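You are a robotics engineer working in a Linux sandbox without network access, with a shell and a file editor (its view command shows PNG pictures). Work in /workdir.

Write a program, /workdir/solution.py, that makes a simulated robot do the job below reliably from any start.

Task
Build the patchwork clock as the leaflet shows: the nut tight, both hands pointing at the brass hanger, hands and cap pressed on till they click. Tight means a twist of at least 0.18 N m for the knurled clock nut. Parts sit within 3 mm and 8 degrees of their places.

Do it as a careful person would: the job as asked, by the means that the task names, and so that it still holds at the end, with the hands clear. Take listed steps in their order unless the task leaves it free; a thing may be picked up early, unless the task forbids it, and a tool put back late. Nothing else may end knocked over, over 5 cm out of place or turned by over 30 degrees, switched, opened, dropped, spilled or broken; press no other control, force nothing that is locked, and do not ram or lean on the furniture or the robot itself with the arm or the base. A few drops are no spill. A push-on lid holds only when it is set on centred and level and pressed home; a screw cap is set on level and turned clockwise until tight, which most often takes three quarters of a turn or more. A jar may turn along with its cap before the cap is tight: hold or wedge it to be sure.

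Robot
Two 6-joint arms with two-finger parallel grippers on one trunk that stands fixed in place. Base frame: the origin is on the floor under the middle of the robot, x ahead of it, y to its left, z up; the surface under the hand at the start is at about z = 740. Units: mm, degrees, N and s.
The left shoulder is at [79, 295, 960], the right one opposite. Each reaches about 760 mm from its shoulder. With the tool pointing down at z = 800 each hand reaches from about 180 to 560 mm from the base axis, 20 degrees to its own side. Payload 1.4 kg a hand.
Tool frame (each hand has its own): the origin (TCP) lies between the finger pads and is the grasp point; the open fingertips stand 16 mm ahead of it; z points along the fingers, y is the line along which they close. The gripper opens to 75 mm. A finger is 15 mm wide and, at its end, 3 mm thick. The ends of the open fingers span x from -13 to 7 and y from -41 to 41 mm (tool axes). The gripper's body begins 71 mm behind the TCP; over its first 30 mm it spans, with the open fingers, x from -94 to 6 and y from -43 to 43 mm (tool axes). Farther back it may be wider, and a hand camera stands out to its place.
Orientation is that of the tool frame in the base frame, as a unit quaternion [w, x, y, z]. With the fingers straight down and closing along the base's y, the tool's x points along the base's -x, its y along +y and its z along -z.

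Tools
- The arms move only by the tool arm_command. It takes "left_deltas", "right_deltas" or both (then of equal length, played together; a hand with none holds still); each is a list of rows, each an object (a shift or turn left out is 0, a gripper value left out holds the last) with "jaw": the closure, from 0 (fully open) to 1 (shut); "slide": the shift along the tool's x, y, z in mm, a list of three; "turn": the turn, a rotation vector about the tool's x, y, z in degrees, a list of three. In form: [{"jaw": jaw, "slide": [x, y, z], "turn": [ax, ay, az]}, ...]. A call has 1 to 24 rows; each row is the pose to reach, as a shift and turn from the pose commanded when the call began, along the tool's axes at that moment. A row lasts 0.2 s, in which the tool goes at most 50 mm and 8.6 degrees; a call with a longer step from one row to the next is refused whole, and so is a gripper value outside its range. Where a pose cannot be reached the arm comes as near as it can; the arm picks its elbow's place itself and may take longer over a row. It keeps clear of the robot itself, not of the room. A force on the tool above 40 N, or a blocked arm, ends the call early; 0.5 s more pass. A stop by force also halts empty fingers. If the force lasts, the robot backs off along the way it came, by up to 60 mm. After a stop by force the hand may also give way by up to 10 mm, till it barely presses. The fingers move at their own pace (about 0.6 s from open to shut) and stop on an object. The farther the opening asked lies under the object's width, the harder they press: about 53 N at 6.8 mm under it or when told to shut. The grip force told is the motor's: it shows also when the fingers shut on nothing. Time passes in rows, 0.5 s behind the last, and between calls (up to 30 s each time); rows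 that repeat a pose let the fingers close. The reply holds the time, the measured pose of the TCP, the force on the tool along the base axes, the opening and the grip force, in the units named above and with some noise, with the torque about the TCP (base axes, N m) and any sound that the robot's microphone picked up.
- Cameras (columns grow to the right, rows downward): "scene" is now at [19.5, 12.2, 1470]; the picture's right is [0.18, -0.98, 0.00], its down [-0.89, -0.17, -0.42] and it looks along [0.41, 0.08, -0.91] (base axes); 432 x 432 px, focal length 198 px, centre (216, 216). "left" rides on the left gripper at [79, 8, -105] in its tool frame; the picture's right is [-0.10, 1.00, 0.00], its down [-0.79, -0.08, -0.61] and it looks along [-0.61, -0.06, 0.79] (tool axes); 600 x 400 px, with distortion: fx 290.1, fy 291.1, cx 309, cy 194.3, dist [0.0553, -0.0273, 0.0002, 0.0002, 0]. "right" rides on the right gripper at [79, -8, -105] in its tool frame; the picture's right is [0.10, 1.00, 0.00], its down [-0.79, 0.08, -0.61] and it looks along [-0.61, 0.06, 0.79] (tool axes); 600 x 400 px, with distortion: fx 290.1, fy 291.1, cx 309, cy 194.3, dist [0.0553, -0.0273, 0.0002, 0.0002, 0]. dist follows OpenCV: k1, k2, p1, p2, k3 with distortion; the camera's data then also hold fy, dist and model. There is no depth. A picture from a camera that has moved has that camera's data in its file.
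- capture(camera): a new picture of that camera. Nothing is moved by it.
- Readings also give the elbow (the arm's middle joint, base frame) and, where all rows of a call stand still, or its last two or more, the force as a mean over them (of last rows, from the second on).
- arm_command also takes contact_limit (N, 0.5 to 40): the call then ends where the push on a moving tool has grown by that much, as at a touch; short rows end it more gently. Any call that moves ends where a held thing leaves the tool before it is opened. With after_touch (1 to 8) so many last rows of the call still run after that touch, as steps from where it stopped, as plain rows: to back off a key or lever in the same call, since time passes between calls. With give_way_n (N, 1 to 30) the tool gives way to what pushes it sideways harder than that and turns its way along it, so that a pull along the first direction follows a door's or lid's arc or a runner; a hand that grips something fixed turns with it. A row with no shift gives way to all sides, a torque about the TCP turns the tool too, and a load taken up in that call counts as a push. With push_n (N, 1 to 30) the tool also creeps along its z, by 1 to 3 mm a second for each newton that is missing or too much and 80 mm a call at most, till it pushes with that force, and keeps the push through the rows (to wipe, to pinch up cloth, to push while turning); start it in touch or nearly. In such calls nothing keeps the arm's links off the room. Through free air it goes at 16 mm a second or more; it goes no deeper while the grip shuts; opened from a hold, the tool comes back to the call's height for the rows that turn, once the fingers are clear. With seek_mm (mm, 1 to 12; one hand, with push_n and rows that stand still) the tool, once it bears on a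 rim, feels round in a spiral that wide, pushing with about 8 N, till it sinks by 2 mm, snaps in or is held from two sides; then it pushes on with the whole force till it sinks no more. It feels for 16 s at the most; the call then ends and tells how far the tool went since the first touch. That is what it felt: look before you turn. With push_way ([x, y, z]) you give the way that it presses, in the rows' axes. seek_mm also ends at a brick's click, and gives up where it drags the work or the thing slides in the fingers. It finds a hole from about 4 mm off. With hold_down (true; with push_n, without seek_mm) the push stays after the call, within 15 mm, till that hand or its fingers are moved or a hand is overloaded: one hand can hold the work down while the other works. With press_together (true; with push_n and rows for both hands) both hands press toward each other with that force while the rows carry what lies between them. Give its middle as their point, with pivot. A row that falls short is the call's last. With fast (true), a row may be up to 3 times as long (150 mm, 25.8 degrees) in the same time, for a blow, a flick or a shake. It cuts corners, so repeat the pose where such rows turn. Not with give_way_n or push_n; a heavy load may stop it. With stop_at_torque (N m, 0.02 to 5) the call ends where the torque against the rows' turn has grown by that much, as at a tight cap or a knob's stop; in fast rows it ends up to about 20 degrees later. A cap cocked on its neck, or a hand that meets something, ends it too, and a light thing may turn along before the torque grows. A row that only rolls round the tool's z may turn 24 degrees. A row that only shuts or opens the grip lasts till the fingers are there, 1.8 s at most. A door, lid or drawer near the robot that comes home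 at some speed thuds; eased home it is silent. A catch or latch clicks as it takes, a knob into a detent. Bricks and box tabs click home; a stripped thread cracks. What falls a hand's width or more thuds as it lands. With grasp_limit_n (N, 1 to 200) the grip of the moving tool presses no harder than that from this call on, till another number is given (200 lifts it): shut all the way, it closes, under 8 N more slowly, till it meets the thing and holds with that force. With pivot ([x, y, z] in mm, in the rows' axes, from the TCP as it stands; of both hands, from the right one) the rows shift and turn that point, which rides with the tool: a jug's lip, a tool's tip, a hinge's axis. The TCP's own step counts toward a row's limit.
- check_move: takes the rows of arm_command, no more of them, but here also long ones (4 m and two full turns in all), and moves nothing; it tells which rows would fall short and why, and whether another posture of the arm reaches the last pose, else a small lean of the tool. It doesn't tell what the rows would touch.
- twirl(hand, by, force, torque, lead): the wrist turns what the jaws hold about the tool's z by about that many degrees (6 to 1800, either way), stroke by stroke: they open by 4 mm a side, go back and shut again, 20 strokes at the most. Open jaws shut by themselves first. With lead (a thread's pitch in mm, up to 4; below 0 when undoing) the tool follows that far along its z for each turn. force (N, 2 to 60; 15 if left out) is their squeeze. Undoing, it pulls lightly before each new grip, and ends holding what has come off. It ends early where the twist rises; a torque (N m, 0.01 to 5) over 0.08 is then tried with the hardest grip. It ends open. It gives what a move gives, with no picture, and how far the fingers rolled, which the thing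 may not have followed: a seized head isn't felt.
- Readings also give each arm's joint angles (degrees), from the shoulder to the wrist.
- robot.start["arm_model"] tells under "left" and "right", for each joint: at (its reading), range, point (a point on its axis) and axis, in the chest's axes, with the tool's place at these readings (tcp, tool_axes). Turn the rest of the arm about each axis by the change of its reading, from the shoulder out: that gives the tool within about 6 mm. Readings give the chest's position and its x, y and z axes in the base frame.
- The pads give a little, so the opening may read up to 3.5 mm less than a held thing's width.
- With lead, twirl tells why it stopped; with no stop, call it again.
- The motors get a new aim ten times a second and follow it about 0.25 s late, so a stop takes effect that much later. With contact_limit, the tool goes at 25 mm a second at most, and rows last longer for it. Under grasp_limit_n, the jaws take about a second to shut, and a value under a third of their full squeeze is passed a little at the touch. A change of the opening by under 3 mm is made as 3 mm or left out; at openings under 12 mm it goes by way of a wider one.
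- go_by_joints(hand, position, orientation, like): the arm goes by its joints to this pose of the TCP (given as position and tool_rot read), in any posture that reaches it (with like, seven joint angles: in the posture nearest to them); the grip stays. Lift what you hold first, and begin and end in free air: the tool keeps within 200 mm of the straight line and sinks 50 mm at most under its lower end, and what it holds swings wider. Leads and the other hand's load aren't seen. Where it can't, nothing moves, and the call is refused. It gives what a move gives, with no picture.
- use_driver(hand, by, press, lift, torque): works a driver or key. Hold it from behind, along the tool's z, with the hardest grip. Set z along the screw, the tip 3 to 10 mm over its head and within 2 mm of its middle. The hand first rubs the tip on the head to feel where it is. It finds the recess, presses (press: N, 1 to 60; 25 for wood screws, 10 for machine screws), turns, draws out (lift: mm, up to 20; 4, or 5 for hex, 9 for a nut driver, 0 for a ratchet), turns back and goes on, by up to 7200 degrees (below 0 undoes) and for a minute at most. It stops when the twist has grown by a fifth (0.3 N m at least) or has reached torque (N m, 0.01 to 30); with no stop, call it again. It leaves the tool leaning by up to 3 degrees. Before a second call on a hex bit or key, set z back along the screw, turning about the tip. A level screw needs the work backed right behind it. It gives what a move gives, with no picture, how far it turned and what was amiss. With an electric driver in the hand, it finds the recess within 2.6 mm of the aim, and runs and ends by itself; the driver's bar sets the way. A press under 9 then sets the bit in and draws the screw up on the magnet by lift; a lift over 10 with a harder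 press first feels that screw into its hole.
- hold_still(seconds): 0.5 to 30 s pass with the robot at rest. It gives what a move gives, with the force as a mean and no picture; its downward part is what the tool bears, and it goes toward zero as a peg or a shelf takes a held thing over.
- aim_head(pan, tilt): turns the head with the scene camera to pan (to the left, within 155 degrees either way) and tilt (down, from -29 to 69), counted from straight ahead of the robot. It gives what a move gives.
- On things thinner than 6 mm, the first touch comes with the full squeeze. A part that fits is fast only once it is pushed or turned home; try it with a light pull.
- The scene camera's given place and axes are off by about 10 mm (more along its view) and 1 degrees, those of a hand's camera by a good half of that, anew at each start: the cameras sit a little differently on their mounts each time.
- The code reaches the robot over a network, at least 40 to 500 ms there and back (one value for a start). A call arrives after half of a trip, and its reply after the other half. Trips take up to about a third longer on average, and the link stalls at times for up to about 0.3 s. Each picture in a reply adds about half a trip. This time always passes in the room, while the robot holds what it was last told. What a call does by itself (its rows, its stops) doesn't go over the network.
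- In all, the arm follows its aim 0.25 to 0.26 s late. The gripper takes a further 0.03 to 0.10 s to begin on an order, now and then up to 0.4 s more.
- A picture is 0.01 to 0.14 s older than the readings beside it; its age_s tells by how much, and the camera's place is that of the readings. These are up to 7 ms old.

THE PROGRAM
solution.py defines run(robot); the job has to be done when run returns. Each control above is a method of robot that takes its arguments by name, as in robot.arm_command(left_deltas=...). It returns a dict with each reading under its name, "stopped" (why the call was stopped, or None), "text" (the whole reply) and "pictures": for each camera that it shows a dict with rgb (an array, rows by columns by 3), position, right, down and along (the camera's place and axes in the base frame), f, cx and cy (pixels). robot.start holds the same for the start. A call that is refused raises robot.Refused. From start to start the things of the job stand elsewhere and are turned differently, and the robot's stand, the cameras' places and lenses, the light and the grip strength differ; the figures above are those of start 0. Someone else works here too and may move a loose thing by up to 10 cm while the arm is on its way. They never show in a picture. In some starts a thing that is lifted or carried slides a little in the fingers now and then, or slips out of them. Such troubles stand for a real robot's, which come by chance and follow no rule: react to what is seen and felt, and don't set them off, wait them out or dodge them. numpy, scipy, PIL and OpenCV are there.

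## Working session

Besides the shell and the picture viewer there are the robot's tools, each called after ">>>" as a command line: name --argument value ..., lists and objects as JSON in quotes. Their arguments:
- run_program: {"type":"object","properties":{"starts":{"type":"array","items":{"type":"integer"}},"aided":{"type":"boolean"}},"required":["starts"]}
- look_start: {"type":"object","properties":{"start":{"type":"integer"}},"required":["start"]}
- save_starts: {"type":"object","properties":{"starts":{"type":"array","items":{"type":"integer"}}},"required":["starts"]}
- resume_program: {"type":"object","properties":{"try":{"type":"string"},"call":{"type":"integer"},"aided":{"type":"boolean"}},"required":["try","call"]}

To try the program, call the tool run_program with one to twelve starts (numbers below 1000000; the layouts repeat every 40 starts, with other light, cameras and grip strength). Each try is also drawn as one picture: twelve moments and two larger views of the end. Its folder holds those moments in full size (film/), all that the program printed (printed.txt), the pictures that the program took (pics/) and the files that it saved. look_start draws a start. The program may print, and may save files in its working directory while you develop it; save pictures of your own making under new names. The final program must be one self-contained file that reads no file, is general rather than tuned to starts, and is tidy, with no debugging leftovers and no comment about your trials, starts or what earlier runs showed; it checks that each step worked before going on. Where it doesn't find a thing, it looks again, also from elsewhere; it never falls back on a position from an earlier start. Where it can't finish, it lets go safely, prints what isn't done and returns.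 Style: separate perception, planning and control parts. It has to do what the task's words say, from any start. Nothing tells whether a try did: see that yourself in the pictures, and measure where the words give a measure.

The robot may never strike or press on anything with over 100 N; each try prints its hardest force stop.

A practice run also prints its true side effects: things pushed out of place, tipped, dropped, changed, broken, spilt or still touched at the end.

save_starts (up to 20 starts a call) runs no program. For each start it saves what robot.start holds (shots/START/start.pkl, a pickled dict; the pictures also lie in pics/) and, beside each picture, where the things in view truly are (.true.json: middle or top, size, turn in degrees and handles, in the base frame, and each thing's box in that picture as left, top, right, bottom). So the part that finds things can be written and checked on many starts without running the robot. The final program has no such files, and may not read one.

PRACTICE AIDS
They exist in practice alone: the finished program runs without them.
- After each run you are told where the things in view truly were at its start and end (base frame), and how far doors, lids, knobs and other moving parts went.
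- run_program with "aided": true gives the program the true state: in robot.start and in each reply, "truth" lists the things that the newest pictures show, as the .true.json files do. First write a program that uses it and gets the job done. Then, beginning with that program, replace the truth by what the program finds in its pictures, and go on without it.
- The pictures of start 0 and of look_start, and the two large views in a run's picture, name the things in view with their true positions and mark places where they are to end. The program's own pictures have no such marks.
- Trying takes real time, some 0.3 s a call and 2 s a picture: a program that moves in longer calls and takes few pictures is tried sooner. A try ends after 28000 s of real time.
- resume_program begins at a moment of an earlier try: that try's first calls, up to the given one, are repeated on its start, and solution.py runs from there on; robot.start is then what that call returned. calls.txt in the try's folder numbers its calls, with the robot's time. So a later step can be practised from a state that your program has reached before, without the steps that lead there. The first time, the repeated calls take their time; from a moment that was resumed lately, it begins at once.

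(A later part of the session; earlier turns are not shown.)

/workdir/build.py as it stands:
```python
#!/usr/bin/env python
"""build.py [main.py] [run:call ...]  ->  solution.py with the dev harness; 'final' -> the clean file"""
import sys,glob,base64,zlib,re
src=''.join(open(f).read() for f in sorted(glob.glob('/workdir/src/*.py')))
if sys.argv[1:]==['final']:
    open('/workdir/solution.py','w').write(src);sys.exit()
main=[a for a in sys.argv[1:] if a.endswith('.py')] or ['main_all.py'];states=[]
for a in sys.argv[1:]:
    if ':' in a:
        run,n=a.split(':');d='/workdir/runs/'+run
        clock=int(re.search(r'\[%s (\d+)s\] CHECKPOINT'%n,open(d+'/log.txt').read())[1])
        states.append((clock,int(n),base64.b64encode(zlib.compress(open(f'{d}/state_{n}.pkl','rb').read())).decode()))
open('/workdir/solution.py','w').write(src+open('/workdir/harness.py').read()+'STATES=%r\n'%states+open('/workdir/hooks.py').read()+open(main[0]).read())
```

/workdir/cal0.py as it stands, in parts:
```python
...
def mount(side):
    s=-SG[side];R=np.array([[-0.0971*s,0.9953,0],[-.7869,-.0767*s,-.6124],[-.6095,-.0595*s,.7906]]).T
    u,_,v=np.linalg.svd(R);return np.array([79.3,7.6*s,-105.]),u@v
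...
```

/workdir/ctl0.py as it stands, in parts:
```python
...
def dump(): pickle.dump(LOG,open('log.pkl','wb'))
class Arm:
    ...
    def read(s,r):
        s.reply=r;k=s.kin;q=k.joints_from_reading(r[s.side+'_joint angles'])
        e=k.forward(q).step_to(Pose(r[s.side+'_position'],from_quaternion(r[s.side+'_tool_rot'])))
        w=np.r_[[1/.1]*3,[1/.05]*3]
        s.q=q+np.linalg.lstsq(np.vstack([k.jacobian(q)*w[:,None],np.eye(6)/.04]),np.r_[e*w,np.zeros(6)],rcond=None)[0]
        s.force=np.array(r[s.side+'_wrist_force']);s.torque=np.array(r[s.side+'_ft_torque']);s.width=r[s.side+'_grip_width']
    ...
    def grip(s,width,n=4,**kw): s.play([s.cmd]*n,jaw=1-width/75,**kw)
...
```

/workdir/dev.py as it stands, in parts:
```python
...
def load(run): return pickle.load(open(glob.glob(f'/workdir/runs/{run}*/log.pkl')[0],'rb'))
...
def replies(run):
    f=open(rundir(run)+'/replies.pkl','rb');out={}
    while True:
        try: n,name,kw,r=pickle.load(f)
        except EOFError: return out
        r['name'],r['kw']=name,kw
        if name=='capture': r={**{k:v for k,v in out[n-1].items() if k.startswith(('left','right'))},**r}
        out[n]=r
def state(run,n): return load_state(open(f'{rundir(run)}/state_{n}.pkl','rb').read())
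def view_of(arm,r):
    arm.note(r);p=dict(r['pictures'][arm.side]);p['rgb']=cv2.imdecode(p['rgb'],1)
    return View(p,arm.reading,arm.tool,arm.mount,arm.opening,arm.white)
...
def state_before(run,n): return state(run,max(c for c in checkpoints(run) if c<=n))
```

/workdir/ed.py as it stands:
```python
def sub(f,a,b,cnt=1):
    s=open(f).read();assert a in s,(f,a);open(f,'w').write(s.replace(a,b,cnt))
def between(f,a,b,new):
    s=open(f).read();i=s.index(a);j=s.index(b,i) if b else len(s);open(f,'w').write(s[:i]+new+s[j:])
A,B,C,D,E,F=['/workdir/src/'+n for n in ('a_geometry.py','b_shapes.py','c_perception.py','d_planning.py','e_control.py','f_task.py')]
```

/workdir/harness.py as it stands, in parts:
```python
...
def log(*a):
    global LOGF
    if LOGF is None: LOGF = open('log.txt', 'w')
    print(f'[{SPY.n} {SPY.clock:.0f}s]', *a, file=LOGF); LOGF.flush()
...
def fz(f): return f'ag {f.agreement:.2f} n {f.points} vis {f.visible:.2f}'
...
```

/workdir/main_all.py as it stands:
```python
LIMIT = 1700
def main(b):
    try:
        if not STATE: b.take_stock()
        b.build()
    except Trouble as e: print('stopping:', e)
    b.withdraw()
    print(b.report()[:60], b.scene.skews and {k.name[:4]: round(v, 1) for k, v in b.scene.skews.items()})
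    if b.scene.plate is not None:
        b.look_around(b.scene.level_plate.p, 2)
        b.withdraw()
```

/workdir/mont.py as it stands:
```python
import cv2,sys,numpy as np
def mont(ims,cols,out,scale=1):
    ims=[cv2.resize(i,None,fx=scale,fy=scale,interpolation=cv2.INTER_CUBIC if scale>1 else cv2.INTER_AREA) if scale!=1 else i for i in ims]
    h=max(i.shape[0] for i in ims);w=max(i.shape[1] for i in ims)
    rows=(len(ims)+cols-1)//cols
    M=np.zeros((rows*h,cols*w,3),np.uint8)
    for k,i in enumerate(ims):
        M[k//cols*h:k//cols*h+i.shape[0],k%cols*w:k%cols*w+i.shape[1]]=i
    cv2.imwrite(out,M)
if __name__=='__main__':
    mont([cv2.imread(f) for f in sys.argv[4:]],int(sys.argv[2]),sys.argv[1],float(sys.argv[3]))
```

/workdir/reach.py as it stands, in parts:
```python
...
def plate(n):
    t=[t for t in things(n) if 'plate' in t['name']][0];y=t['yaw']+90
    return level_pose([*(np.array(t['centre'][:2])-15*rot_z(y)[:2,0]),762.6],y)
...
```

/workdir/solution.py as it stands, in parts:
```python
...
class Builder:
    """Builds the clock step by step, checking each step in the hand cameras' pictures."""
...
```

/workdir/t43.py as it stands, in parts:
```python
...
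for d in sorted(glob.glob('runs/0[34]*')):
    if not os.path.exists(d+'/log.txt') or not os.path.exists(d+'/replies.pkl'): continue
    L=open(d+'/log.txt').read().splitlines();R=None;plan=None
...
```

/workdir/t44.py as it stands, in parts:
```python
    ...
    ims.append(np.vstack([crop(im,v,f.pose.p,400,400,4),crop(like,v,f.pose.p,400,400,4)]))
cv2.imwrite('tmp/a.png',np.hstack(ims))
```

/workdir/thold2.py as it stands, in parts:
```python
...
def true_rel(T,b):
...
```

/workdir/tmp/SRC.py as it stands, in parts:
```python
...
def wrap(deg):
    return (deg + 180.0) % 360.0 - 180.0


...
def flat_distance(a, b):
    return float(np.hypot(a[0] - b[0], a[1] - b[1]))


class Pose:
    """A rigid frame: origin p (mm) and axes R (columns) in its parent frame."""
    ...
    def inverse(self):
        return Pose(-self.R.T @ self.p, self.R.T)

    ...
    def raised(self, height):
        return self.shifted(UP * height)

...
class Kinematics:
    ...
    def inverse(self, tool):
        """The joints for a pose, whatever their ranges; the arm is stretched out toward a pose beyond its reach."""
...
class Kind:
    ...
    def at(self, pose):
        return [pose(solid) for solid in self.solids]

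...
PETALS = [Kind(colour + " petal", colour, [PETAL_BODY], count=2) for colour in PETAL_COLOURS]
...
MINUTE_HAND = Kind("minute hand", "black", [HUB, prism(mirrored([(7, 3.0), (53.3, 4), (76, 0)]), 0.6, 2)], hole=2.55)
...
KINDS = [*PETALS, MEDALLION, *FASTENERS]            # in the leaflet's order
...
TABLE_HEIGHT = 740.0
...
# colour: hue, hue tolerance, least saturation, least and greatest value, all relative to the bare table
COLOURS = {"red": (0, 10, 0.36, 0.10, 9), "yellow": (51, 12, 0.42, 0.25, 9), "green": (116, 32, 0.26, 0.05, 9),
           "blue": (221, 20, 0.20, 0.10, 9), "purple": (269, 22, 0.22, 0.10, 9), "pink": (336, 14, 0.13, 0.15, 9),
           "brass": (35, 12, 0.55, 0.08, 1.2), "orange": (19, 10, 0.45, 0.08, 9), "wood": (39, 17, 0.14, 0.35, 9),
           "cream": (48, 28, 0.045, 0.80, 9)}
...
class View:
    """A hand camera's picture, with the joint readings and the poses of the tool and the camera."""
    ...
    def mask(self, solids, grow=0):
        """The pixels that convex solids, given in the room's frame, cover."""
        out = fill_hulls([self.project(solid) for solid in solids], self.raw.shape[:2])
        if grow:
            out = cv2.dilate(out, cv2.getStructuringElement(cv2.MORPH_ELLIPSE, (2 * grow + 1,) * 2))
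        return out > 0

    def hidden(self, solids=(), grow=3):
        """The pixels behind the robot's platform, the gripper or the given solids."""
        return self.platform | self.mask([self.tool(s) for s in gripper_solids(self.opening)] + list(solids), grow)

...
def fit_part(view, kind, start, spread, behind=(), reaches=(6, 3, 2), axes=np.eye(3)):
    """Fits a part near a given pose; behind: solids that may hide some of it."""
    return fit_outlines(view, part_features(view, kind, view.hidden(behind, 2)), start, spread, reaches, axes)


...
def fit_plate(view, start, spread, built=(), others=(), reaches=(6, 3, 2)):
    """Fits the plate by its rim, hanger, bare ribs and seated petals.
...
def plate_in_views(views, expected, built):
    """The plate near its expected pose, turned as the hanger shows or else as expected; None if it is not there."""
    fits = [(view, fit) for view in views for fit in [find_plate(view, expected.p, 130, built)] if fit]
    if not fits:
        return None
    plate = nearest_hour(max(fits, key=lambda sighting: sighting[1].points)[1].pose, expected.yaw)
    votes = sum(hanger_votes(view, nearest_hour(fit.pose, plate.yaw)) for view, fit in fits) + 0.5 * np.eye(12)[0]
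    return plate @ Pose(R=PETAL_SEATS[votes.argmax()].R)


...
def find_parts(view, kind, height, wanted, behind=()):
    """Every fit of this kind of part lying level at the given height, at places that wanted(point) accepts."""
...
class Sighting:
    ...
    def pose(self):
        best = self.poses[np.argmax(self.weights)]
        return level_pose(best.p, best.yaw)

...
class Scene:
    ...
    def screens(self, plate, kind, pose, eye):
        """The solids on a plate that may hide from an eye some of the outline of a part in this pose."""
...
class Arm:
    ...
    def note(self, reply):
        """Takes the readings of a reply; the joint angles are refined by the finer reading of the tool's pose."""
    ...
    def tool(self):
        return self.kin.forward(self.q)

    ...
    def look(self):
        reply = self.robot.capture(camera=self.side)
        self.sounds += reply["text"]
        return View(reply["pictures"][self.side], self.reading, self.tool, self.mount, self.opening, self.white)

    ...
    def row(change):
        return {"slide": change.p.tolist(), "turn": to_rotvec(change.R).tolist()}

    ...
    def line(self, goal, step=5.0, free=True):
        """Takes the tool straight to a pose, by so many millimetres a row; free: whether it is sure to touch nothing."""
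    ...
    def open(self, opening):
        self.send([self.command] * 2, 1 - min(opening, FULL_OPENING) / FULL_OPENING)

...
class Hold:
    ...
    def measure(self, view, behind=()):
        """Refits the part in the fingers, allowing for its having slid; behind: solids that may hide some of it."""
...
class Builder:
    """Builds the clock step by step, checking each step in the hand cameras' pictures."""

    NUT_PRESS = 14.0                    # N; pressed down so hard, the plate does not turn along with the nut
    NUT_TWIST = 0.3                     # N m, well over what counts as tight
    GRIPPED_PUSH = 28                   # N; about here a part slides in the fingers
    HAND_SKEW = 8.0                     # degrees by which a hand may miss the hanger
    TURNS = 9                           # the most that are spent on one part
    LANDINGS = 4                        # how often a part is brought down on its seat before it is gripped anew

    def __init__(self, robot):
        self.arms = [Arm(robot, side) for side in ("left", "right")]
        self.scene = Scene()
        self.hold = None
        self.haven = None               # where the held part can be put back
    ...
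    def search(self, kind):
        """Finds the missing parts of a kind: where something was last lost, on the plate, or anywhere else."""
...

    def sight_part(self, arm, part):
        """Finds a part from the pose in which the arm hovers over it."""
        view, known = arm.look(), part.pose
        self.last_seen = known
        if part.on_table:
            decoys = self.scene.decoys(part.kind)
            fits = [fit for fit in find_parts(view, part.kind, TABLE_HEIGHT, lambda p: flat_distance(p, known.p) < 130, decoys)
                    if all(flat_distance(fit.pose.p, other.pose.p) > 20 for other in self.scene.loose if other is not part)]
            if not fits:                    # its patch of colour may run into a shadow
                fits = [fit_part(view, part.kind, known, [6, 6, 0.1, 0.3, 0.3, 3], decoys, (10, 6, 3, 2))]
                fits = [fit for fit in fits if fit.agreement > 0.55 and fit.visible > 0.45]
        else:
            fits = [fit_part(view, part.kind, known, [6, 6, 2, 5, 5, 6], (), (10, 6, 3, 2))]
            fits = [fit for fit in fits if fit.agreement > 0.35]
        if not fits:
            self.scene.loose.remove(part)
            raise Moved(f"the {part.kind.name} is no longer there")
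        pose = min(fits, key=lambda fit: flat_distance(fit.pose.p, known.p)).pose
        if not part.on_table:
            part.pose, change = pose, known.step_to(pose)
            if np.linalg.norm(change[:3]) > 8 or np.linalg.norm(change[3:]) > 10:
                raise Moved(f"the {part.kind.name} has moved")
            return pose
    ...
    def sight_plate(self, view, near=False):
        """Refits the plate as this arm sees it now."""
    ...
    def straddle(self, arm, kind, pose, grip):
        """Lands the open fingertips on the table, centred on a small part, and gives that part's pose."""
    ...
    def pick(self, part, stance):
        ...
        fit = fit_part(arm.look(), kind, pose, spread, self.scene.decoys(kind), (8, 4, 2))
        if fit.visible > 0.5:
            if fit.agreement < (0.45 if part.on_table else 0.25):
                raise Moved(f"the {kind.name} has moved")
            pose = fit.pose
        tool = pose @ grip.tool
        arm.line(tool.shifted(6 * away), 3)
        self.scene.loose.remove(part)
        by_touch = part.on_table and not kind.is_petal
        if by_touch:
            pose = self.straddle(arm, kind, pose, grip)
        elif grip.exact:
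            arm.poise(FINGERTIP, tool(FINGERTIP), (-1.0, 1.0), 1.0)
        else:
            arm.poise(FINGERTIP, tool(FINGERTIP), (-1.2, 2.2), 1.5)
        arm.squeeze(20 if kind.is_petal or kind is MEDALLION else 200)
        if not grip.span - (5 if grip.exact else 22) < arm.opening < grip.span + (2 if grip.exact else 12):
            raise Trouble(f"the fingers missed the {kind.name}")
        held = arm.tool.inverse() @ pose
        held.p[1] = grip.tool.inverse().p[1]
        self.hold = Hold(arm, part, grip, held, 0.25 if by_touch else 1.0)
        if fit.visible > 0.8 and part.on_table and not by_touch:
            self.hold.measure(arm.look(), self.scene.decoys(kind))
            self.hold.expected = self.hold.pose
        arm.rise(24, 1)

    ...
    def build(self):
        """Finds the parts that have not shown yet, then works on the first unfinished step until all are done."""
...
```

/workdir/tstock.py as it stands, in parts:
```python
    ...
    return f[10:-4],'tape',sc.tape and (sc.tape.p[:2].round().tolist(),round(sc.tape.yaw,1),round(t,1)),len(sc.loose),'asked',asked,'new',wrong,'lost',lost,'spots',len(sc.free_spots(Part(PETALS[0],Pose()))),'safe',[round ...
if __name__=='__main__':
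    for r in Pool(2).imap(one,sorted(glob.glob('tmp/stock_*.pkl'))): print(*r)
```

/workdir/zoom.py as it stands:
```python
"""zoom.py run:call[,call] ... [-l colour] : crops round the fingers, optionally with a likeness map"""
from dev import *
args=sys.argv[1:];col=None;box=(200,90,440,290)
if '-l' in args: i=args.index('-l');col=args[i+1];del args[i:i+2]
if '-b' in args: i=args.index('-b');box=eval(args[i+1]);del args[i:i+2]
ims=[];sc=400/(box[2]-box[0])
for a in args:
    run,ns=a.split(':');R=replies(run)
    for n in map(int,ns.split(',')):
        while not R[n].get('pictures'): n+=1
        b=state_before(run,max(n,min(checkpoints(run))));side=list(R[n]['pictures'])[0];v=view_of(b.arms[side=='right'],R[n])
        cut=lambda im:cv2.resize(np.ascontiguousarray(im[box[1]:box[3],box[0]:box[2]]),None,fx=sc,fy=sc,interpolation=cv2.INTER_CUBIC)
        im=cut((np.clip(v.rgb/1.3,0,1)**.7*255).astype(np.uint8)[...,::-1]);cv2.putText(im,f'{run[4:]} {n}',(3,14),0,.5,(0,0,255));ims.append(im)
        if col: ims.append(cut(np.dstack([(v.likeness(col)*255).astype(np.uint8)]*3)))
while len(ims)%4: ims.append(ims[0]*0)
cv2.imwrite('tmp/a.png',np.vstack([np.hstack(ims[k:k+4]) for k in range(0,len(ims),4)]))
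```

```bash
cd /workdir && cat > t46.py <<'EOF'
from dev import *
import re
# hover pictures of petals with their truth-independent fits -> pickled for colour work
out=[]
for d in sorted(glob.glob('runs/04[12]*')):
    run=d[5:];L=open(d+'/log.txt').read().splitlines();R=replies(run);name=None
    for l in L:
        m=re.search(r"PLAN \('(.*?)'",l)
        if m: name=m[1]
        m=re.match(r'\[(\d+) \d+s\] +(sight |TROUBLE in sight_part)',l)
        if not m or not name or 'petal' not in name: continue
        n=int(m[1])
        if not R[n].get('pictures'): continue
        b=state_before(run,n);side=list(R[n]['pictures'])[0];arm=b.arms[side=='right'];arm.note(R[n])
        parts=[p for p in b.scene.loose if p.kind.name==name and p.on_table]
        if not parts: continue
        part=min(parts,key=lambda p:flat_distance(p.pose.p,arm.tool.p))
        out.append(dict(run=run,n=n,name=name,ok=m[2]=='sight ',pic=R[n]['pictures'][side],reading=arm.reading,tool=(arm.tool.p,arm.tool.R),mount=(arm.mount.p,arm.mount.R),opening=arm.opening,white=arm.white,pose=(part.pose.p,part.pose.R),tape=b.scene.tape and (b.scene.tape.p,b.scene.tape.R)))
pickle.dump(out,open('tmp/hovers.pkl','wb'));print(len(out))
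EOF
python t46.py; cat > t47.py <<'EOF'
from dev import *
H=pickle.load(open('tmp/hovers.pkl','rb'));K={k.name:k for k in KINDS}
def hv(h):
    p=dict(h['pic']);p['rgb']=cv2.imdecode(p['rgb'],1);return View(p,h['reading'],Pose(*h['tool']),Pose(*h['mount']),h['opening'],h['white'])
if __name__=='__main__':
  px={}
  for h in H:
    if not h['ok'] or h['name'].split()[0] not in ('red','pink','purple'): continue
    v=hv(h);k=K[h['name']];f=find_parts(v,k,740,lambda p:flat_distance(p,h['pose'][0])<30)
    if not f: continue
    m=cv2.erode(v.mask(k.at(f[0].pose)).astype(np.uint8),np.ones((5,5)))>0
    px.setdefault(h['name'],[]).append(v.hsv[m&~v.hidden()])
  ims=[]
  for n,p in px.items():
    p=np.vstack(p);row=[]
    for lo,hi in ((0,.15),(.15,.35),(.35,.65),(.65,2)):
        q=p[(p[:,2]>lo)&(p[:,2]<hi)]
        Hh=np.histogram2d(q[:,1],wrap(q[:,0]-320),[50,80],[[0,1],[-80,80]])[0]
        im=cv2.resize((np.clip(np.log1p(Hh)/np.log(3000),0,1)*255).astype(np.uint8)[::-1],(400,250),interpolation=cv2.INTER_NEAREST);im=cv2.cvtColor(im,8)
        for hh in (322,350,360,370): cv2.line(im,(int((hh-240)*2.5),0),(int((hh-240)*2.5),250),(0,120,0))
        for s in (.36,.66): cv2.line(im,(0,int(250-250*s)),(400,int(250-250*s)),(120,0,0))
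        cv2.putText(im,f'{n} v{lo}-{hi} {len(q)/len(p):.2f}',(3,14),0,.5,(0,255,255));row.append(im)
    ims.append(np.hstack(row))
  cv2.imwrite('tmp/a.png',np.vstack(ims))
EOF
python t47.py
```

```text
431
```

View /workdir/tmp/a.png

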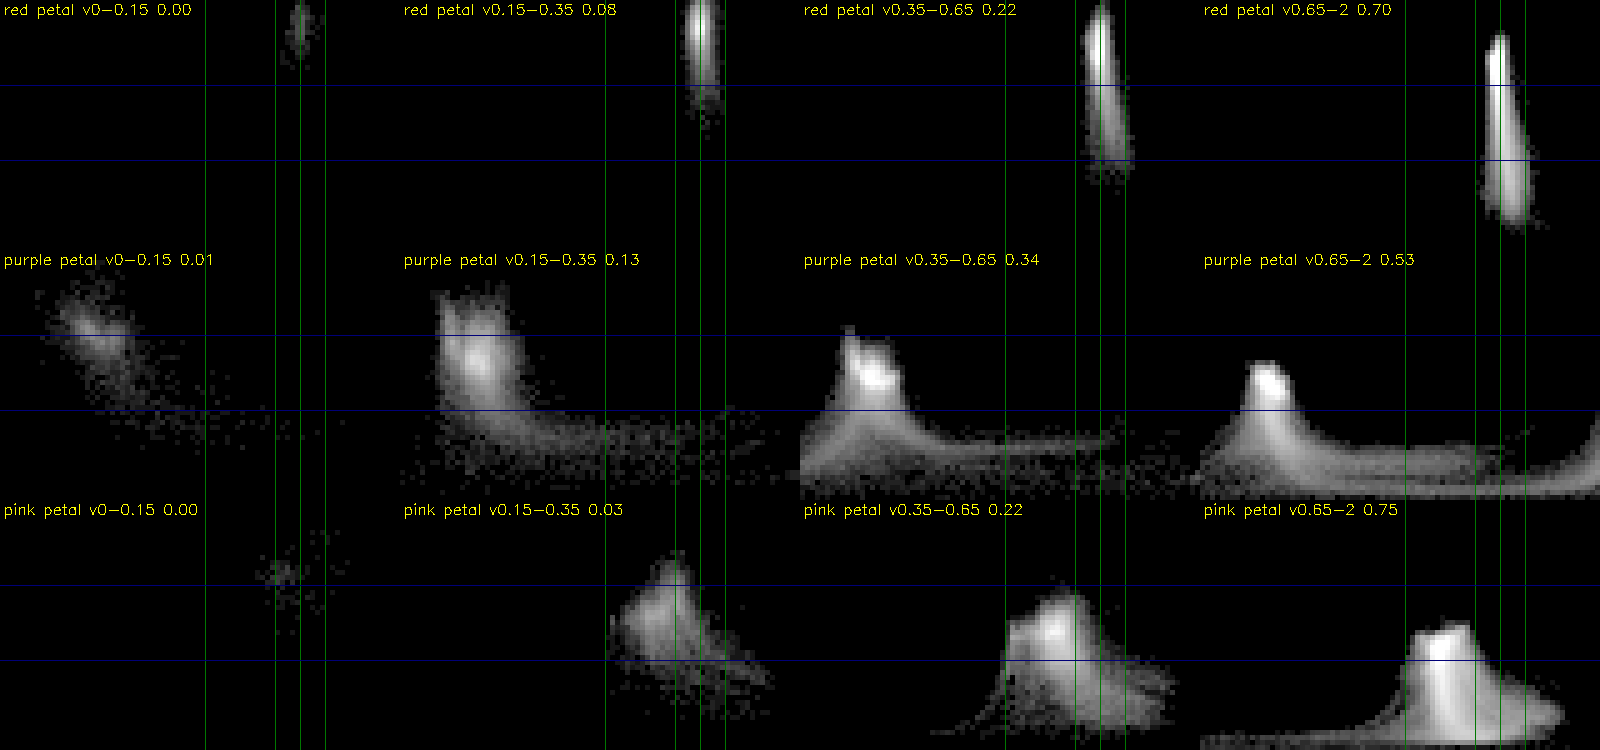

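```bash
cd /workdir && cat > t48.py <<'EOF'
from t47 import *
import dev
old=dict(COLOURS)
V={'old':{}, 'new':{'pink':(338,16,.13,.12,9),'red':(3,9,.36,.10,9),'purple':(269,22,.22,.06,9),'blue':(221,20,.20,.07,9)}}
res={k:{} for k in V}
for h in H:
    k=K[h['name']]
    if k.colour not in V['new']: continue
    v=hv(h)
    for name,c in V.items():
        COLOURS.update(old);COLOURS.update(c)
        f=find_parts(v,k,740,lambda p:flat_distance(p,h['pose'][0])<130)
        f=[x for x in f if flat_distance(x.pose.p,h['pose'][0])<30]
        res[name].setdefault(k.colour,[]).append((f[0].agreement if f else 0,h['run'],h['n'],f[0].pose.yaw if f else 0,len(f)))
for c in res['old']:
    a,b=(np.array([x[0] for x in res[n][c]]) for n in V)
    print(c,len(a),'old mean %.3f p5 %.2f miss %d'%(a.mean(),np.percentile(a,5),(a==0).sum()),'| new mean %.3f p5 %.2f miss %d'%(b.mean(),np.percentile(b,5),(b==0).sum()))
    for o,n in zip(res['old'][c],res['new'][c]):
        if abs(o[0]-n[0])>.15 or min(o[0],n[0])<.55: print('    ',o[1],o[2],'%.2f -> %.2f'%(o[0],n[0]),'yaw %.0f %.0f'%(o[3],n[3]))
EOF
python t48.py; head -30 thold2.py; head -30 tstock.py
```

```text
red 67 old mean 0.919 p5 0.88 miss 0 | new mean 0.919 p5 0.88 miss 0
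blue 80 old mean 0.943 p5 0.81 miss 0 | new mean 0.945 p5 0.81 miss 0
purple 70 old mean 0.873 p5 0.79 miss 0 | new mean 0.876 p5 0.78 miss 0
pink 72 old mean 0.736 p5 0.54 miss 2 | new mean 0.791 p5 0.71 miss 0
     041_start10 628 0.57 -> 0.76 yaw 140 140
     042_start40 526 0.50 -> 0.74 yaw 168 168
     042_start40 815 0.00 -> 0.64 yaw 0 168
     042_start40 824 0.52 -> 0.74 yaw 167 167
     042_start47 671 0.00 -> 0.50 yaw 0 -51
"""replays the pictures of each fit with several versions of Hold.measure"""
from dev import *
import re,copy
def true_rel(T,b):
    P=[t for t in T if 'plate' in t['name']]
    if not P: return None
    y=P[0]['yaw']+90;P=level_pose([*(np.array(P[0]['centre'][:2])-15*rot_z(y)[:2,0]),763.7],y)
    c=[t for t in T if b.hold.kind.name.split()[0] in t['name']]
    if not c: return None
    t=min(c,key=lambda t:np.linalg.norm(np.array(t['centre'])-b.hold.where.p))
    r=P.inverse()@level_pose(np.array(t['centre'])-UP*t['size'][2]/2,t['yaw']+90)
    if b.hold.kind.is_hand: r=r@Pose([-(b.hold.kind.radius-9)/2,0,0])
    return r
old=Hold.measure
def new(self, view, behind=()):
    spin = 0.1 if self.kind.is_round else 4
    fits = [self.fit(view, behind, self.expected @ level_pose([0, 0, 0], yaw),
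                     [1.5, 0.6, self.height_spread, 0.7, 1.5, spin], (4, 3, 2))
            for yaw in ((0, -9, 9) if self.kind.is_hand else [0])]
    fit = max(fits, key=lambda f: f.points * f.agreement * (1.2 if f is fits[0] else 1))
    if fit.agreement < max(0.8 * self.agreement, 0.5):
        def merit(f):
            return f.agreement - 0.025 * flat_distance(f.pose.p, view.tool(self.pose.p))
        starts = [self.pose.shifted(shift) for shift in ([-5, 0, 0], [5, 0, 0], *np.outer([-8, -4, 0, 4], view.tool.R[2]))]
        slid = max((self.fit(view, behind, start, [LAT, 0.6, 3, 2, 8, 2 * spin], (9, 5, 3, 2)) for start in starts), key=merit)
        if merit(slid) > fit.agreement + 0.1:
            fit, self.expected, self.height_spread = slid, view.tool.inverse() @ slid.pose, 1.5
    if fit.agreement < 0.35:
        raise Trouble(f"the {self.kind.name} does not show in the fingers")
    self.pose, self.agreement = view.tool.inverse() @ fit.pose, max(fit.agreement, 0.9 * self.agreement)
from dev import *
from multiprocessing import Pool
import time
def one(f):
    st,caps,(pp,py),parts,T=pickle.load(open(f,'rb'));b=load_state(st);sc=b.scene=Scene();sc.plate=level_pose(pp,py)
    views=[view_of(b.arms[list(r['pictures'])[0]=='right'],r) for n,r in caps[-29:]]
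    t=time.process_time();sc.tape=find_tape(views);sc.spread=sc.plate(cylinder(PLATE_RADIUS,0,0,12));t=time.process_time()-t
    asked=[];b.look_around=lambda p,*a:(asked.append(p[:2].round().tolist()),[])[1]
    b.list_parts(views,KINDS)
    wrong=[(p.kind.name,p.pose.p[:2].round().tolist()) for p in sc.loose if not any(k==p.kind.name and flat_distance(q,p.pose.p)<6 for k,q in parts)]
    lost=[(k,q[:2].round().tolist()) for k,q in parts if not any(k==p.kind.name and flat_distance(q,p.pose.p)<6 for p in sc.loose)]
    pulls=[]
    for p in sc.loose:
        if not pick_stances(sc,b.arms,p):
            r=plan_pull(sc,b.arms,p);pulls.append((p.kind.name,p.pose.p[:2].round().tolist(),r and (r[0].side,r[0].kin.inverse(r[1]).round().tolist(),r[2].round().tolist())))
    return f[10:-4],'tape',sc.tape and (sc.tape.p[:2].round().tolist(),round(sc.tape.yaw,1),round(t,1)),len(sc.loose),'asked',asked,'new',wrong,'lost',lost,'spots',len(sc.free_spots(Part(PETALS[0],Pose()))),'safe',[round(sc.safe_y(a.kin)) for a in b.arms],pulls
if __name__=='__main__':
    for r in Pool(2).imap(one,sorted(glob.glob('tmp/stock_*.pkl'))): print(*r)
```

```bash
cd /workdir && sed -n 30,80p thold2.py; ls tmp/stock_* | wc -l; grep -ln "stock_" *.py
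```

```text
    self.pose, self.agreement = view.tool.inverse() @ fit.pose, max(fit.agreement, 0.9 * self.agreement)
EV=[('036_start12',190),('036_start4',241),('036_start9',415),('037_start11',343),('037_start2',97),('037_start4',304),('037_start8',159),('037_start9',314),('038_start0',292),('041_start10',304),('041_start12',186),('041_start13',514),('041_start15',1004),('041_start5',490),('041_start9',503),('041_start17',666)]
for run,n in EV:
    R=replies(run);c=max(k for k in checkpoints(run) if k<=n)
    for name,f,LAT in (('old',old,0),('new1.5',new,1.5),('new.7',new,.7)):
        Hold.measure=f;b=state(run,c)
        for k in KINDS: pass
        if b.hold is None: print(run,n,'no hold');break
        arm=b.hold.arm;out=[];near=False
        for k in range(c+1,n+8):
            if not R[k].get('pictures'): continue
            if R[k][arm.side+'_grip_width']>b.hold.width+3: break
            v=view_of(arm,R[k])
            try: b.sight_plate(v,near);b.hold.measure(v,b.scene.screens(b.scene.plate,b.hold.kind,b.hold.where,v.camera.p))
            except Trouble as e: out.append(f'{k}:T');continue
            near=True;t=true_rel(R[k].get('truth',[]),b)
            if t is not None and k>=n-3: out.append(f'{k}:{((b.scene.plate.inverse()@b.hold.where).p-t.p).round(1)} {b.hold.agreement:.2f}')
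        print(run,n,name,b.hold.kind.name[:6],*out)
    print()
24
mkstock.py
tcov.py
topt.py
tsight.py
tstock.py
tyel.py
```

```bash
cd /workdir && cat > t49.py <<'EOF'
"""replays the pictures of each pink/purple/red fit with old and new colours"""
from dev import *
import re
from multiprocessing import Pool
src=open('thold2.py').read();exec(src[src.index('def true_rel'):src.index('old=Hold')])
old=dict(COLOURS)
V={'old':{}, 'new':{'pink':(338,16,.13,.12,9),'red':(3,9,.36,.10,9),'purple':(269,22,.22,.06,9),'blue':(221,20,.20,.07,9)}}
def one(d):
    run=d[5:];R=replies(run);res=[]
    for c in map(int,re.findall(r'CHECKPOINT (\d+) fit_petal',open(d+'/log.txt').read())):
        b=state(run,c)
        if b.hold.kind.colour not in ('pink','red','purple'): continue
        for name,col in V.items():
            COLOURS.update(old);COLOURS.update(col);b=state(run,c);arm=b.hold.arm;near=False;cnt=0
            for k in range(c+1,c+14):
                if not R[k].get('pictures'): continue
                if R[k][arm.side+'_grip_width']>b.hold.width+3 or cnt>2: break
                v=view_of(arm,R[k]);cnt+=1
                try: b.sight_plate(v,near);b.hold.measure(v,b.scene.screens(b.scene.plate,b.hold.kind,b.hold.where,v.camera.p))
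                except Trouble as e: res.append((b.hold.kind.colour,name,run,k,0,0,np.zeros(3)));continue
                near=True;t=true_rel(R[k].get('truth',[]),b)
                pa=fit_plate(v,b.scene.plate,[.5]*6,b.scene.built,b.hold.kind.at(b.hold.where),(2,)).agreement
                if t is not None: res.append((b.hold.kind.colour,name,run,k,b.hold.agreement,pa,t.R.T@((b.scene.plate.inverse()@b.hold.where).p-t.p)))
    return res
if __name__=='__main__':
    res=sum(Pool(2).map(one,sorted(glob.glob('runs/04[12]*'))),[])
    for c in ('pink','red','purple'):
        for n in V:
            r=[x for x in res if x[:2]==(c,n)];ok=[x for x in r if x[4]];e=np.array([x[6] for x in ok])
            print(c,n,len(r),'troubles',len(r)-len(ok),'hold ag %.3f p5 %.2f plate ag %.3f'%(np.mean([x[4] for x in ok]),np.percentile([x[4] for x in ok],5),np.mean([x[5] for x in ok])),'err mean',e.mean(0),'sd',e.std(0))
EOF
time python t49.py
```

```text
pink old 149 troubles 0 hold ag 0.756 p5 0.63 plate ag 0.693 err mean [-0.25 -0.54 -0.57] sd [0.61 1.02 0.6 ]
pink new 149 troubles 0 hold ag 0.791 p5 0.68 plate ag 0.697 err mean [-0.24 -0.5  -0.53] sd [0.59 1.   0.58]
red old 111 troubles 0 hold ag 0.940 p5 0.89 plate ag 0.865 err mean [-0.   -0.13 -0.1 ] sd [0.41 0.78 0.36]
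red new 111 troubles 0 hold ag 0.940 p5 0.88 plate ag 0.865 err mean [ 0.   -0.13 -0.1 ] sd [0.41 0.78 0.35]
purple old 139 troubles 0 hold ag 0.835 p5 0.71 plate ag 0.761 err mean [ 0.1  -0.15 -0.35] sd [0.43 0.79 0.49]
purple new 139 troubles 0 hold ag 0.835 p5 0.71 plate ag 0.762 err mean [ 0.1  -0.15 -0.35] sd [0.44 0.79 0.49]
real	2m3.462s
user	3m59.401s
sys	0m2.661s
```

```bash
cd /workdir && cat > e1.py <<'EOF'
from ed import *
sub(C,'"red": (0, 10, 0.36, 0.10, 9)','"red": (3, 9, 0.36, 0.10, 9)')
sub(C,'"blue": (221, 20, 0.20, 0.10, 9), "purple": (269, 22, 0.22, 0.10, 9), "pink": (336, 14, 0.13, 0.15, 9)','"blue": (221, 20, 0.20, 0.07, 9), "purple": (269, 22, 0.22, 0.06, 9), "pink": (338, 16, 0.13, 0.12, 9)')
between(F,'''    def sight_part(self, arm, part):''','''        if not fits:
            self.scene.loose.remove(part)''','''    def sight_part(self, arm, part):
        """Finds a part from the pose in which the arm hovers over it."""
        view, known, decoys = arm.look(), part.pose, self.scene.decoys(part.kind)
        self.last_seen = known
        if part.on_table:
            fits = find_parts(view, part.kind, TABLE_HEIGHT, lambda p: flat_distance(p, known.p) < 130, decoys)
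            fits = [fit for fit in fits if all(flat_distance(fit.pose.p, other.pose.p) > 20
                                               for other in self.scene.loose if other is not part)]
            if not fits and not part.kind.is_petal:         # it may not stand out from the shadow around it
                fit = fit_part(view, part.kind, known, [6, 6, 0.1, 0.3, 0.3, 3], (), (10, 6, 3, 2))
                fits = [fit] if fit.agreement > 0.55 and fit.visible > 0.45 else []
        else:
            fit = fit_part(view, part.kind, known, [6, 6, 2, 5, 5, 6], (), (10, 6, 3, 2))
            fits = [fit] if fit.agreement > 0.35 else []
''')
sub(F,'''        by_touch = part.on_table and not kind.is_petal
        if by_touch:
            pose = self.straddle(arm, kind, pose, grip)
''','''        by_touch = part.on_table and not kind.is_petal
        if by_touch and grip.tips and flat_distance(pose.p, arm.kin.base) < self.STEEP_ARC:
            arm.line(tool.raised(-2.5), 2, free=False)
        elif by_touch:
            pose = self.straddle(arm, kind, pose, grip)
''')
sub(F,'''        if not grip.span - (5 if grip.exact else 22) < arm.opening < grip.span + (2 if grip.exact else 12):
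''','''        least, most = (grip.span - 5, grip.span + 2) if grip.exact else (max(grip.span - 22, 3), grip.span + 12)
        if not least < arm.opening < most:
''')
sub(F,'''    HAND_SKEW = 8.0 ''','''    STEEP_ARC = 220.0                   # mm; nearer to its base, a shoulder drags along what a finger comes down on
    HAND_SKEW = 8.0 ''')
EOF
python e1.py; python lint.py | grep -v "unused local"; cat > t50.py <<'EOF'
from dev import *
run='042_start47';R=replies(run)
for n in (515,522,538,541):
    b=state_before(run,n-1);side=list(R[n]['pictures'])[0];arm=b.arms[side=='right'];v=view_of(arm,R[n])
    f=find_parts(v,PETALS[4],740,lambda p:flat_distance(p,[193,108])<130)
    print(n,[(x.pose.p,round(x.pose.yaw),fz(x)) for x in f],[(t['centre'],t['yaw']+90) for t in R[n]['truth'] if 'purple' in t['name']],[round(p.pose.yaw) for p in b.scene.loose if p.kind is PETALS[4]])
EOF
python t50.py; python zoom.py 042_start47:515,522,538,541,543,552 -b 100,0,500,300
```

```text
unused: []
unknown attrs: []
515 [(array([193.23, 108.24, 738.24]), 140, 'ag 0.78 n 65 vis 0.80')] [([196.0, 109.0, 746.0], 141.0), ([352.0, 30.0, 770.0], 242.0)] [140]
522 [(array([192.91, 109.6 , 742.11]), 140, 'ag 0.72 n 77 vis 1.00')] [([196.0, 109.0, 746.0], 141.0), ([352.0, 30.0, 770.0], 242.0)] [-69]
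538 [(array([193.84, 108.06, 737.4 ]), 140, 'ag 0.80 n 68 vis 0.83')] [([196.0, 109.0, 746.0], 141.0), ([352.0, 30.0, 770.0], 242.0)] [140]
541 [(array([192.66, 108.43, 739.91]), -69, 'ag 0.64 n 35 vis 0.55')] [([196.0, 109.0, 746.0], 141.0), ([352.0, 30.0, 770.0], 242.0)] [-69]
```

View /workdir/tmp/a.png

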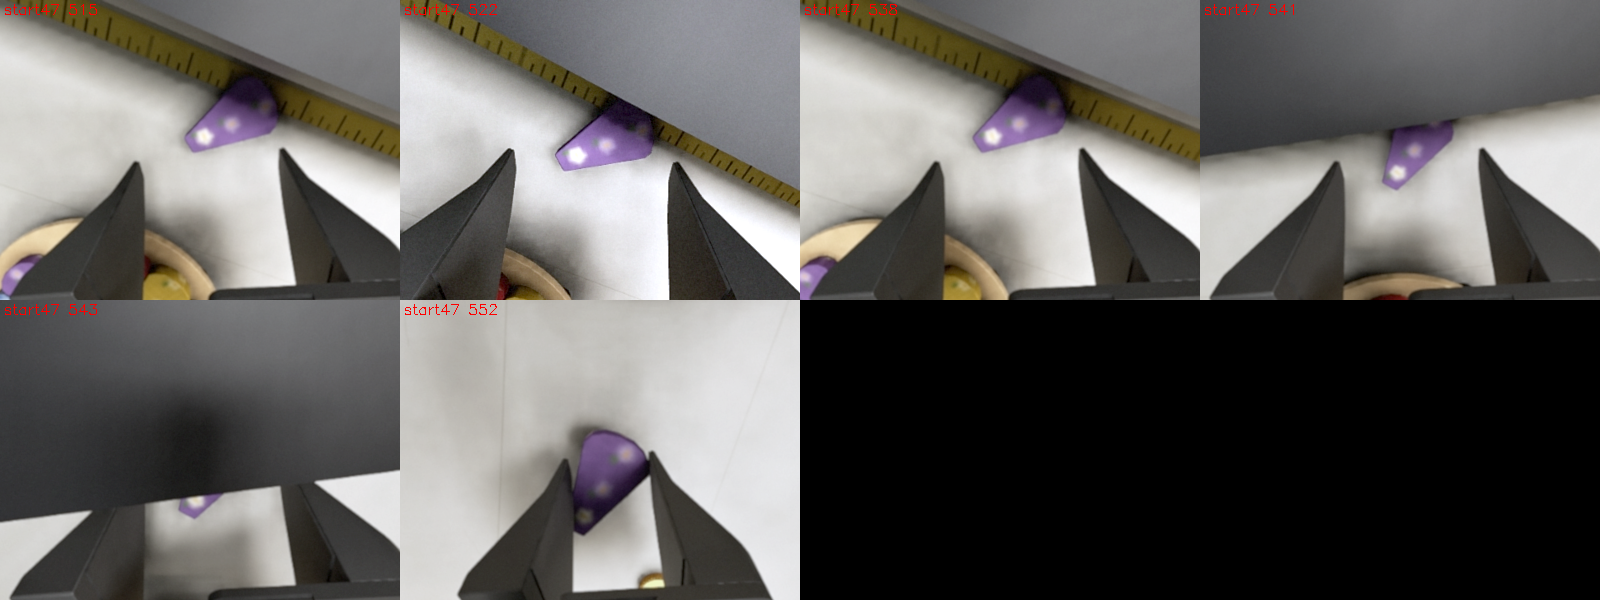

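```bash
cd /workdir && cat > main_hh.py <<'EOF'
LIMIT = 1700
def main(b):
    work = b.work_on
    def limited(kind, turn):
        if kind is MINUTE_HAND: raise RuntimeError('hour hand done')
        work(kind, turn)
    b.work_on = limited
    b.build()
EOF
grep -n "CHECKPOINT" runs/042_start42/log.txt | sed -n '/ 941 /p;/ 1134 /p;/ 1163 /p'; ./build.py main_hh.py 042_start42:941 042_start42:1163; grep -n "^94[0-2]\b\|^116[2-4]\b" runs/042_start42/calls.txt | cut -c1-150
```

```text
1564:[941 1983s] CHECKPOINT 941 plan hour hand
3111:[1134 2471s] CHECKPOINT 1134 plan hour hand
3135:[1163 2563s] CHECKPOINT 1163 plan hour hand
940:940 1979.7 s arm_command
941:941 1983.2 s arm_command
942:942 1989.3 s arm_command
1162:1162 2562.6 s arm_command
1163:1163 2562.7 s capture
1164:1164 2569.4 s arm_command
```

>>> resume_program --try "042_start42" --call 941 --aided true

```text
start 42: the program ran to its end; ended at 1983 s after 0 calls; force stops 0; side effects: none; picture: runs/043_start42/film.png
truly, at the start (base frame, mm): clock back plate middle [312.0, 87.0, 777.0], turned 87.0 degrees; red fabric petal middle [339.0, -404.0, 746.0], turned -119.0 degrees; yellow fabric petal middle [492.0, 118.0, 746.0], turned -108.0 degrees; green fabric petal middle [250.0, -95.0, 746.0], turned -158.0 degrees; blue fabric petal middle [551.0, 269.0, 746.0], turned 28.0 degrees; purple fabric petal middle [393.0, 250.0, 746.0], turned -106.0 degrees; pink fabric petal middle [551.0, -158.0, 746.0], turned 33.0 degrees; red fabric petal middle [293.0, 226.0, 746.0], turned 88.0 degrees; yellow fabric petal middle [509.0, -332.0, 746.0], turned -61.0 degrees; green fabric petal middle [401.0, 411.0, 746.0], turned -40.0 degrees; blue fabric petal middle [353.0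, -122.0, 746.0], turned -100.0 degrees; purple fabric petal middle [596.0, -244.0, 746.0], turned 150.0 degrees; pink fabric petal middle [299.0, 303.0, 746.0], turned -158.0 degrees; centre medallion middle [601.0, 361.0, 744.0], turned -148.0 degrees; knurled clock nut middle [472.0, 22.0, 744.0], turned -178.0 degrees; short hour hand middle [196.0, -247.0, 743.0], turned 2.0 degrees
truly, at the end (base frame, mm): clock back plate middle [296.0, 98.0, 777.0], turned 89.0 degrees; red fabric petal middle [258.0, 99.0, 770.0], turned 90.0 degrees; yellow fabric petal middle [357.0, 70.0, 770.0], turned -122.0 degrees; green fabric petal middle [285.0, 145.0, 770.0], turned 29.0 degrees; blue fabric petal middle [312.0, 152.0, 770.0], turned -1.0 degrees; purple fabric petal middle [339.0, 144.0, 770.0], turned -30.0 degrees; pink fabric petal middle [358.0, 124.0, 770.0], turned -61.0 degrees; red fabric petal middle [364.0, 97.0, 770.0], turned -91.0 degrees; yellow fabric petal middle [265.0, 126.0, 770.0], turned 59.0 degrees; green fabric petal middle [337.0, 51.0, 770.0], turned -152.0 degrees; blue fabric petal middle [310.0, 44.0, 770.0], turned 179.0 degrees; purple fabric petal middle [283.0, 53.0, 770.0], turned 149.0 degrees; pink fabric petal middle [264.0, 72.0, 770.0], turned 119.0 degrees; centre medallion middle [311.0, 99.0, 780.0], turned 166.0 degrees; knurled clock nut middle [311.0, 98.0, 788.0], turned 86.0 degrees; short hour hand middle [196.0, -247.0, 743.0], turned 2.0 degrees
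"solution.py", line 2823, in dump_state
    f = io.BytesIO(); P(f, 2).dump(b); return f.getvalue()
                      ~~~~~~~~~~~~^^^
AttributeError: Can't get local object 'main.<locals>.limited'

no checkpoint Can't get local object 'main.<locals>.limited'
calls 941 clock 0 cpu 0
```

```bash
cd /workdir && cat > main_hh.py <<'EOF'
LIMIT = 1700
def main(b):
    work = Builder.work_on
    def limited(self, kind, turn):
        if kind is MINUTE_HAND: raise RuntimeError('hour hand done')
        work(self, kind, turn)
    Builder.work_on = limited
    b.build()
EOF
./build.py main_hh.py 042_start42:941 042_start42:1163; grep -n "STEEP_ARC" solution.py
```

```text
2012:    STEEP_ARC = 220.0                   # mm; nearer to its base, a shoulder drags along what a finger comes down on
2331:        if by_touch and grip.tips and flat_distance(pose.p, arm.kin.base) < self.STEEP_ARC:
```

>>> resume_program --try "042_start42" --call 941 --aided true

```text
start 42: the program ran to its end; ended at 2119 s after 68 calls; force stops 0; side effects: none; picture: runs/044_start42/film.png
truly, at the start (base frame, mm): clock back plate middle [312.0, 87.0, 777.0], turned 87.0 degrees; red fabric petal middle [339.0, -404.0, 746.0], turned -119.0 degrees; yellow fabric petal middle [492.0, 118.0, 746.0], turned -108.0 degrees; green fabric petal middle [250.0, -95.0, 746.0], turned -158.0 degrees; blue fabric petal middle [551.0, 269.0, 746.0], turned 28.0 degrees; purple fabric petal middle [393.0, 250.0, 746.0], turned -106.0 degrees; pink fabric petal middle [551.0, -158.0, 746.0], turned 33.0 degrees; red fabric petal middle [293.0, 226.0, 746.0], turned 88.0 degrees; yellow fabric petal middle [509.0, -332.0, 746.0], turned -61.0 degrees; green fabric petal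 middle [401.0, 411.0, 746.0], turned -40.0 degrees; blue fabric petal middle [353.0, -122.0, 746.0], turned -100.0 degrees; purple fabric petal middle [596.0, -244.0, 746.0], turned 150.0 degrees; pink fabric petal middle [299.0, 303.0, 746.0], turned -158.0 degrees; centre medallion middle [601.0, 361.0, 744.0], turned -148.0 degrees; knurled clock nut middle [472.0, 22.0, 744.0], turned -178.0 degrees; short hour hand middle [196.0, -247.0, 743.0], turned 2.0 degrees
truly, at the end (base frame, mm): clock back plate middle [296.0, 98.0, 777.0], turned 89.0 degrees; red fabric petal middle [257.0, 99.0, 770.0], turned 90.0 degrees; yellow fabric petal middle [356.0, 71.0, 770.0], turned -122.0 degrees; green fabric petal middle [285.0, 145.0, 770.0], turned 29.0 degrees; blue fabric petal middle [312.0, 152.0, 770.0], turned -1.0 degrees; purple fabric petal middle [339.0, 144.0, 770.0], turned -30.0 degrees; pink fabric petal middle [358.0, 124.0, 770.0], turned -62.0 degrees; red fabric petal middle [364.0, 98.0, 770.0], turned -91.0 degrees; yellow fabric petal middle [265.0, 126.0, 770.0], turned 59.0 degrees; green fabric petal middle [336.0, 51.0, 770.0], turned -152.0 degrees; blue fabric petal middle [310.0, 45.0, 770.0], turned 179.0 degrees; purple fabric petal middle [283.0, 53.0, 770.0], turned 149.0 degrees; pink fabric petal middle [264.0, 72.0, 770.0], turned 119.0 degrees; centre medallion middle [311.0, 99.0, 780.0], turned 166.0 degrees; knurled clock nut middle [311.0, 98.0, 788.0], turned 87.0 degrees; short hour hand middle [290.0, 99.0, 797.0], turned 89.0 degrees
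ile "solution.py", line 2932, in limited
    if kind is MINUTE_HAND: raise RuntimeError('hour hand done')
                            ^^^^^^^^^^^^^^^^^^^^^^^^^^^^^^^^^^^^
RuntimeError: hour hand done

calls 1009 clock 2118.9 cpu 5
```

```bash
cd /workdir && W=200 ./lg 044_start42 "PLAN|TROUBLE|line miss|sink|squeeze|hold|sight" | cut -c1-170 | head -24
```

```text
[941 0s] PLAN (hour hand, right, lean, -25, exact, False, cramp 7, from, [ 194.46, -269.84, 740. ], to, [ 280.25, -117.75, 740. ], RELAY, q, [19., 33., 45., 38., -2., -6.
[947 1999s] sight [-0.53 0.89 -0.01 0. 0. -0.26]
[948 2002s] line miss [ 1.07 0.47 0.22 0.14 -0.21 -0.06] F [ 0.36 -2.11 2.96]
[950 2004s] line miss [ 1.57 0.8 0.21 0.06 -0.37 -0.06] F [ 0.03 -0.93 2.82]
[951 2007s] line miss [-0.96 -0.1 1.68 0.05 0.11 0.12] F [-0.28 -0.62 4.73]
[952 2008s] squeeze 16.0
[956 2017s] hold [-1.6 1.95 -0.5 ] rv[2.75 0.77 5.74] ag 0.75 w 16.0
[957 2020s] line miss [-1.04 -0.27 -1.36 -0.14 0.02 0.02] F [-4.02 -4.94 2.22]
[958 2022s] sink left 5.34 [ 29.32 219.81 -23.33] rv[ 1.36 -0.48 -59.01]
[962 2028s] PLAN (hour hand, left, lean, 5, exact, True, cramp 0, from, [ 277.01, -120.82, 740. ], to, [310.41, 98.39, 793.5 ], seat, q, [-62., 64., -32., 54., -1., -2.],
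[968 2044s] sight [-0.03 -1.52 0.01 0. 0. 1.09]
[969 2047s] line miss [-0.55 0.01 -0.07 -0.15 -0.1 -0.28] F [ 0.74 -0.76 2.62]
[971 2050s] line miss [ 1.08 -2.51 2.41 -0.6 -0.36 0.01] F [ 0.9 -0.37 2.5 ]
[977 2062s] sink left 3.72 None
[979 2064s] squeeze 16.9
[983 2072s] hold [ 0.26 -0.02 0.21] rv[ 0.25 -0.17 -0.15] ag 0.92 w 16.7
[984 2075s] line miss [-0.85 0.26 -0.26 -0.06 0.25 -0.15] F [-0.18 -0.59 2.49]
[985 2075s] hold [0.27 0. 0.25] rv[ 0.21 0.23 -0.17] ag 0.94 w 16.7
[986 2078s] line miss [ 0.06 -0.58 -0.3 -0.1 0.14 -0. ] F [0.89 0.01 2.39]
[987 2078s] hold [0.34 0.01 0.28] rv[ 0.23 0.24 -0.23] ag 0.91 w 16.7
[988 2080s] line miss [ 0.01 0.25 0.44 0. -0.01 -0.03] F [ 0.66 -0.03 2.44]
[989 2083s] line miss [ 0.03 -0.08 -0.23 -0.06 -0.05 -0.03] F [0.59 0.26 2.65]
[990 2085s] line miss [ 1.21 -0.91 1.11 0.03 -0.02 0.05] F [ 2.03 -0.16 4.84]
[991 2087s] line miss [ 1.16 -0.87 5.75 0.01 0.01 0. ] F [ 2.03 -0.49 8.19]
```

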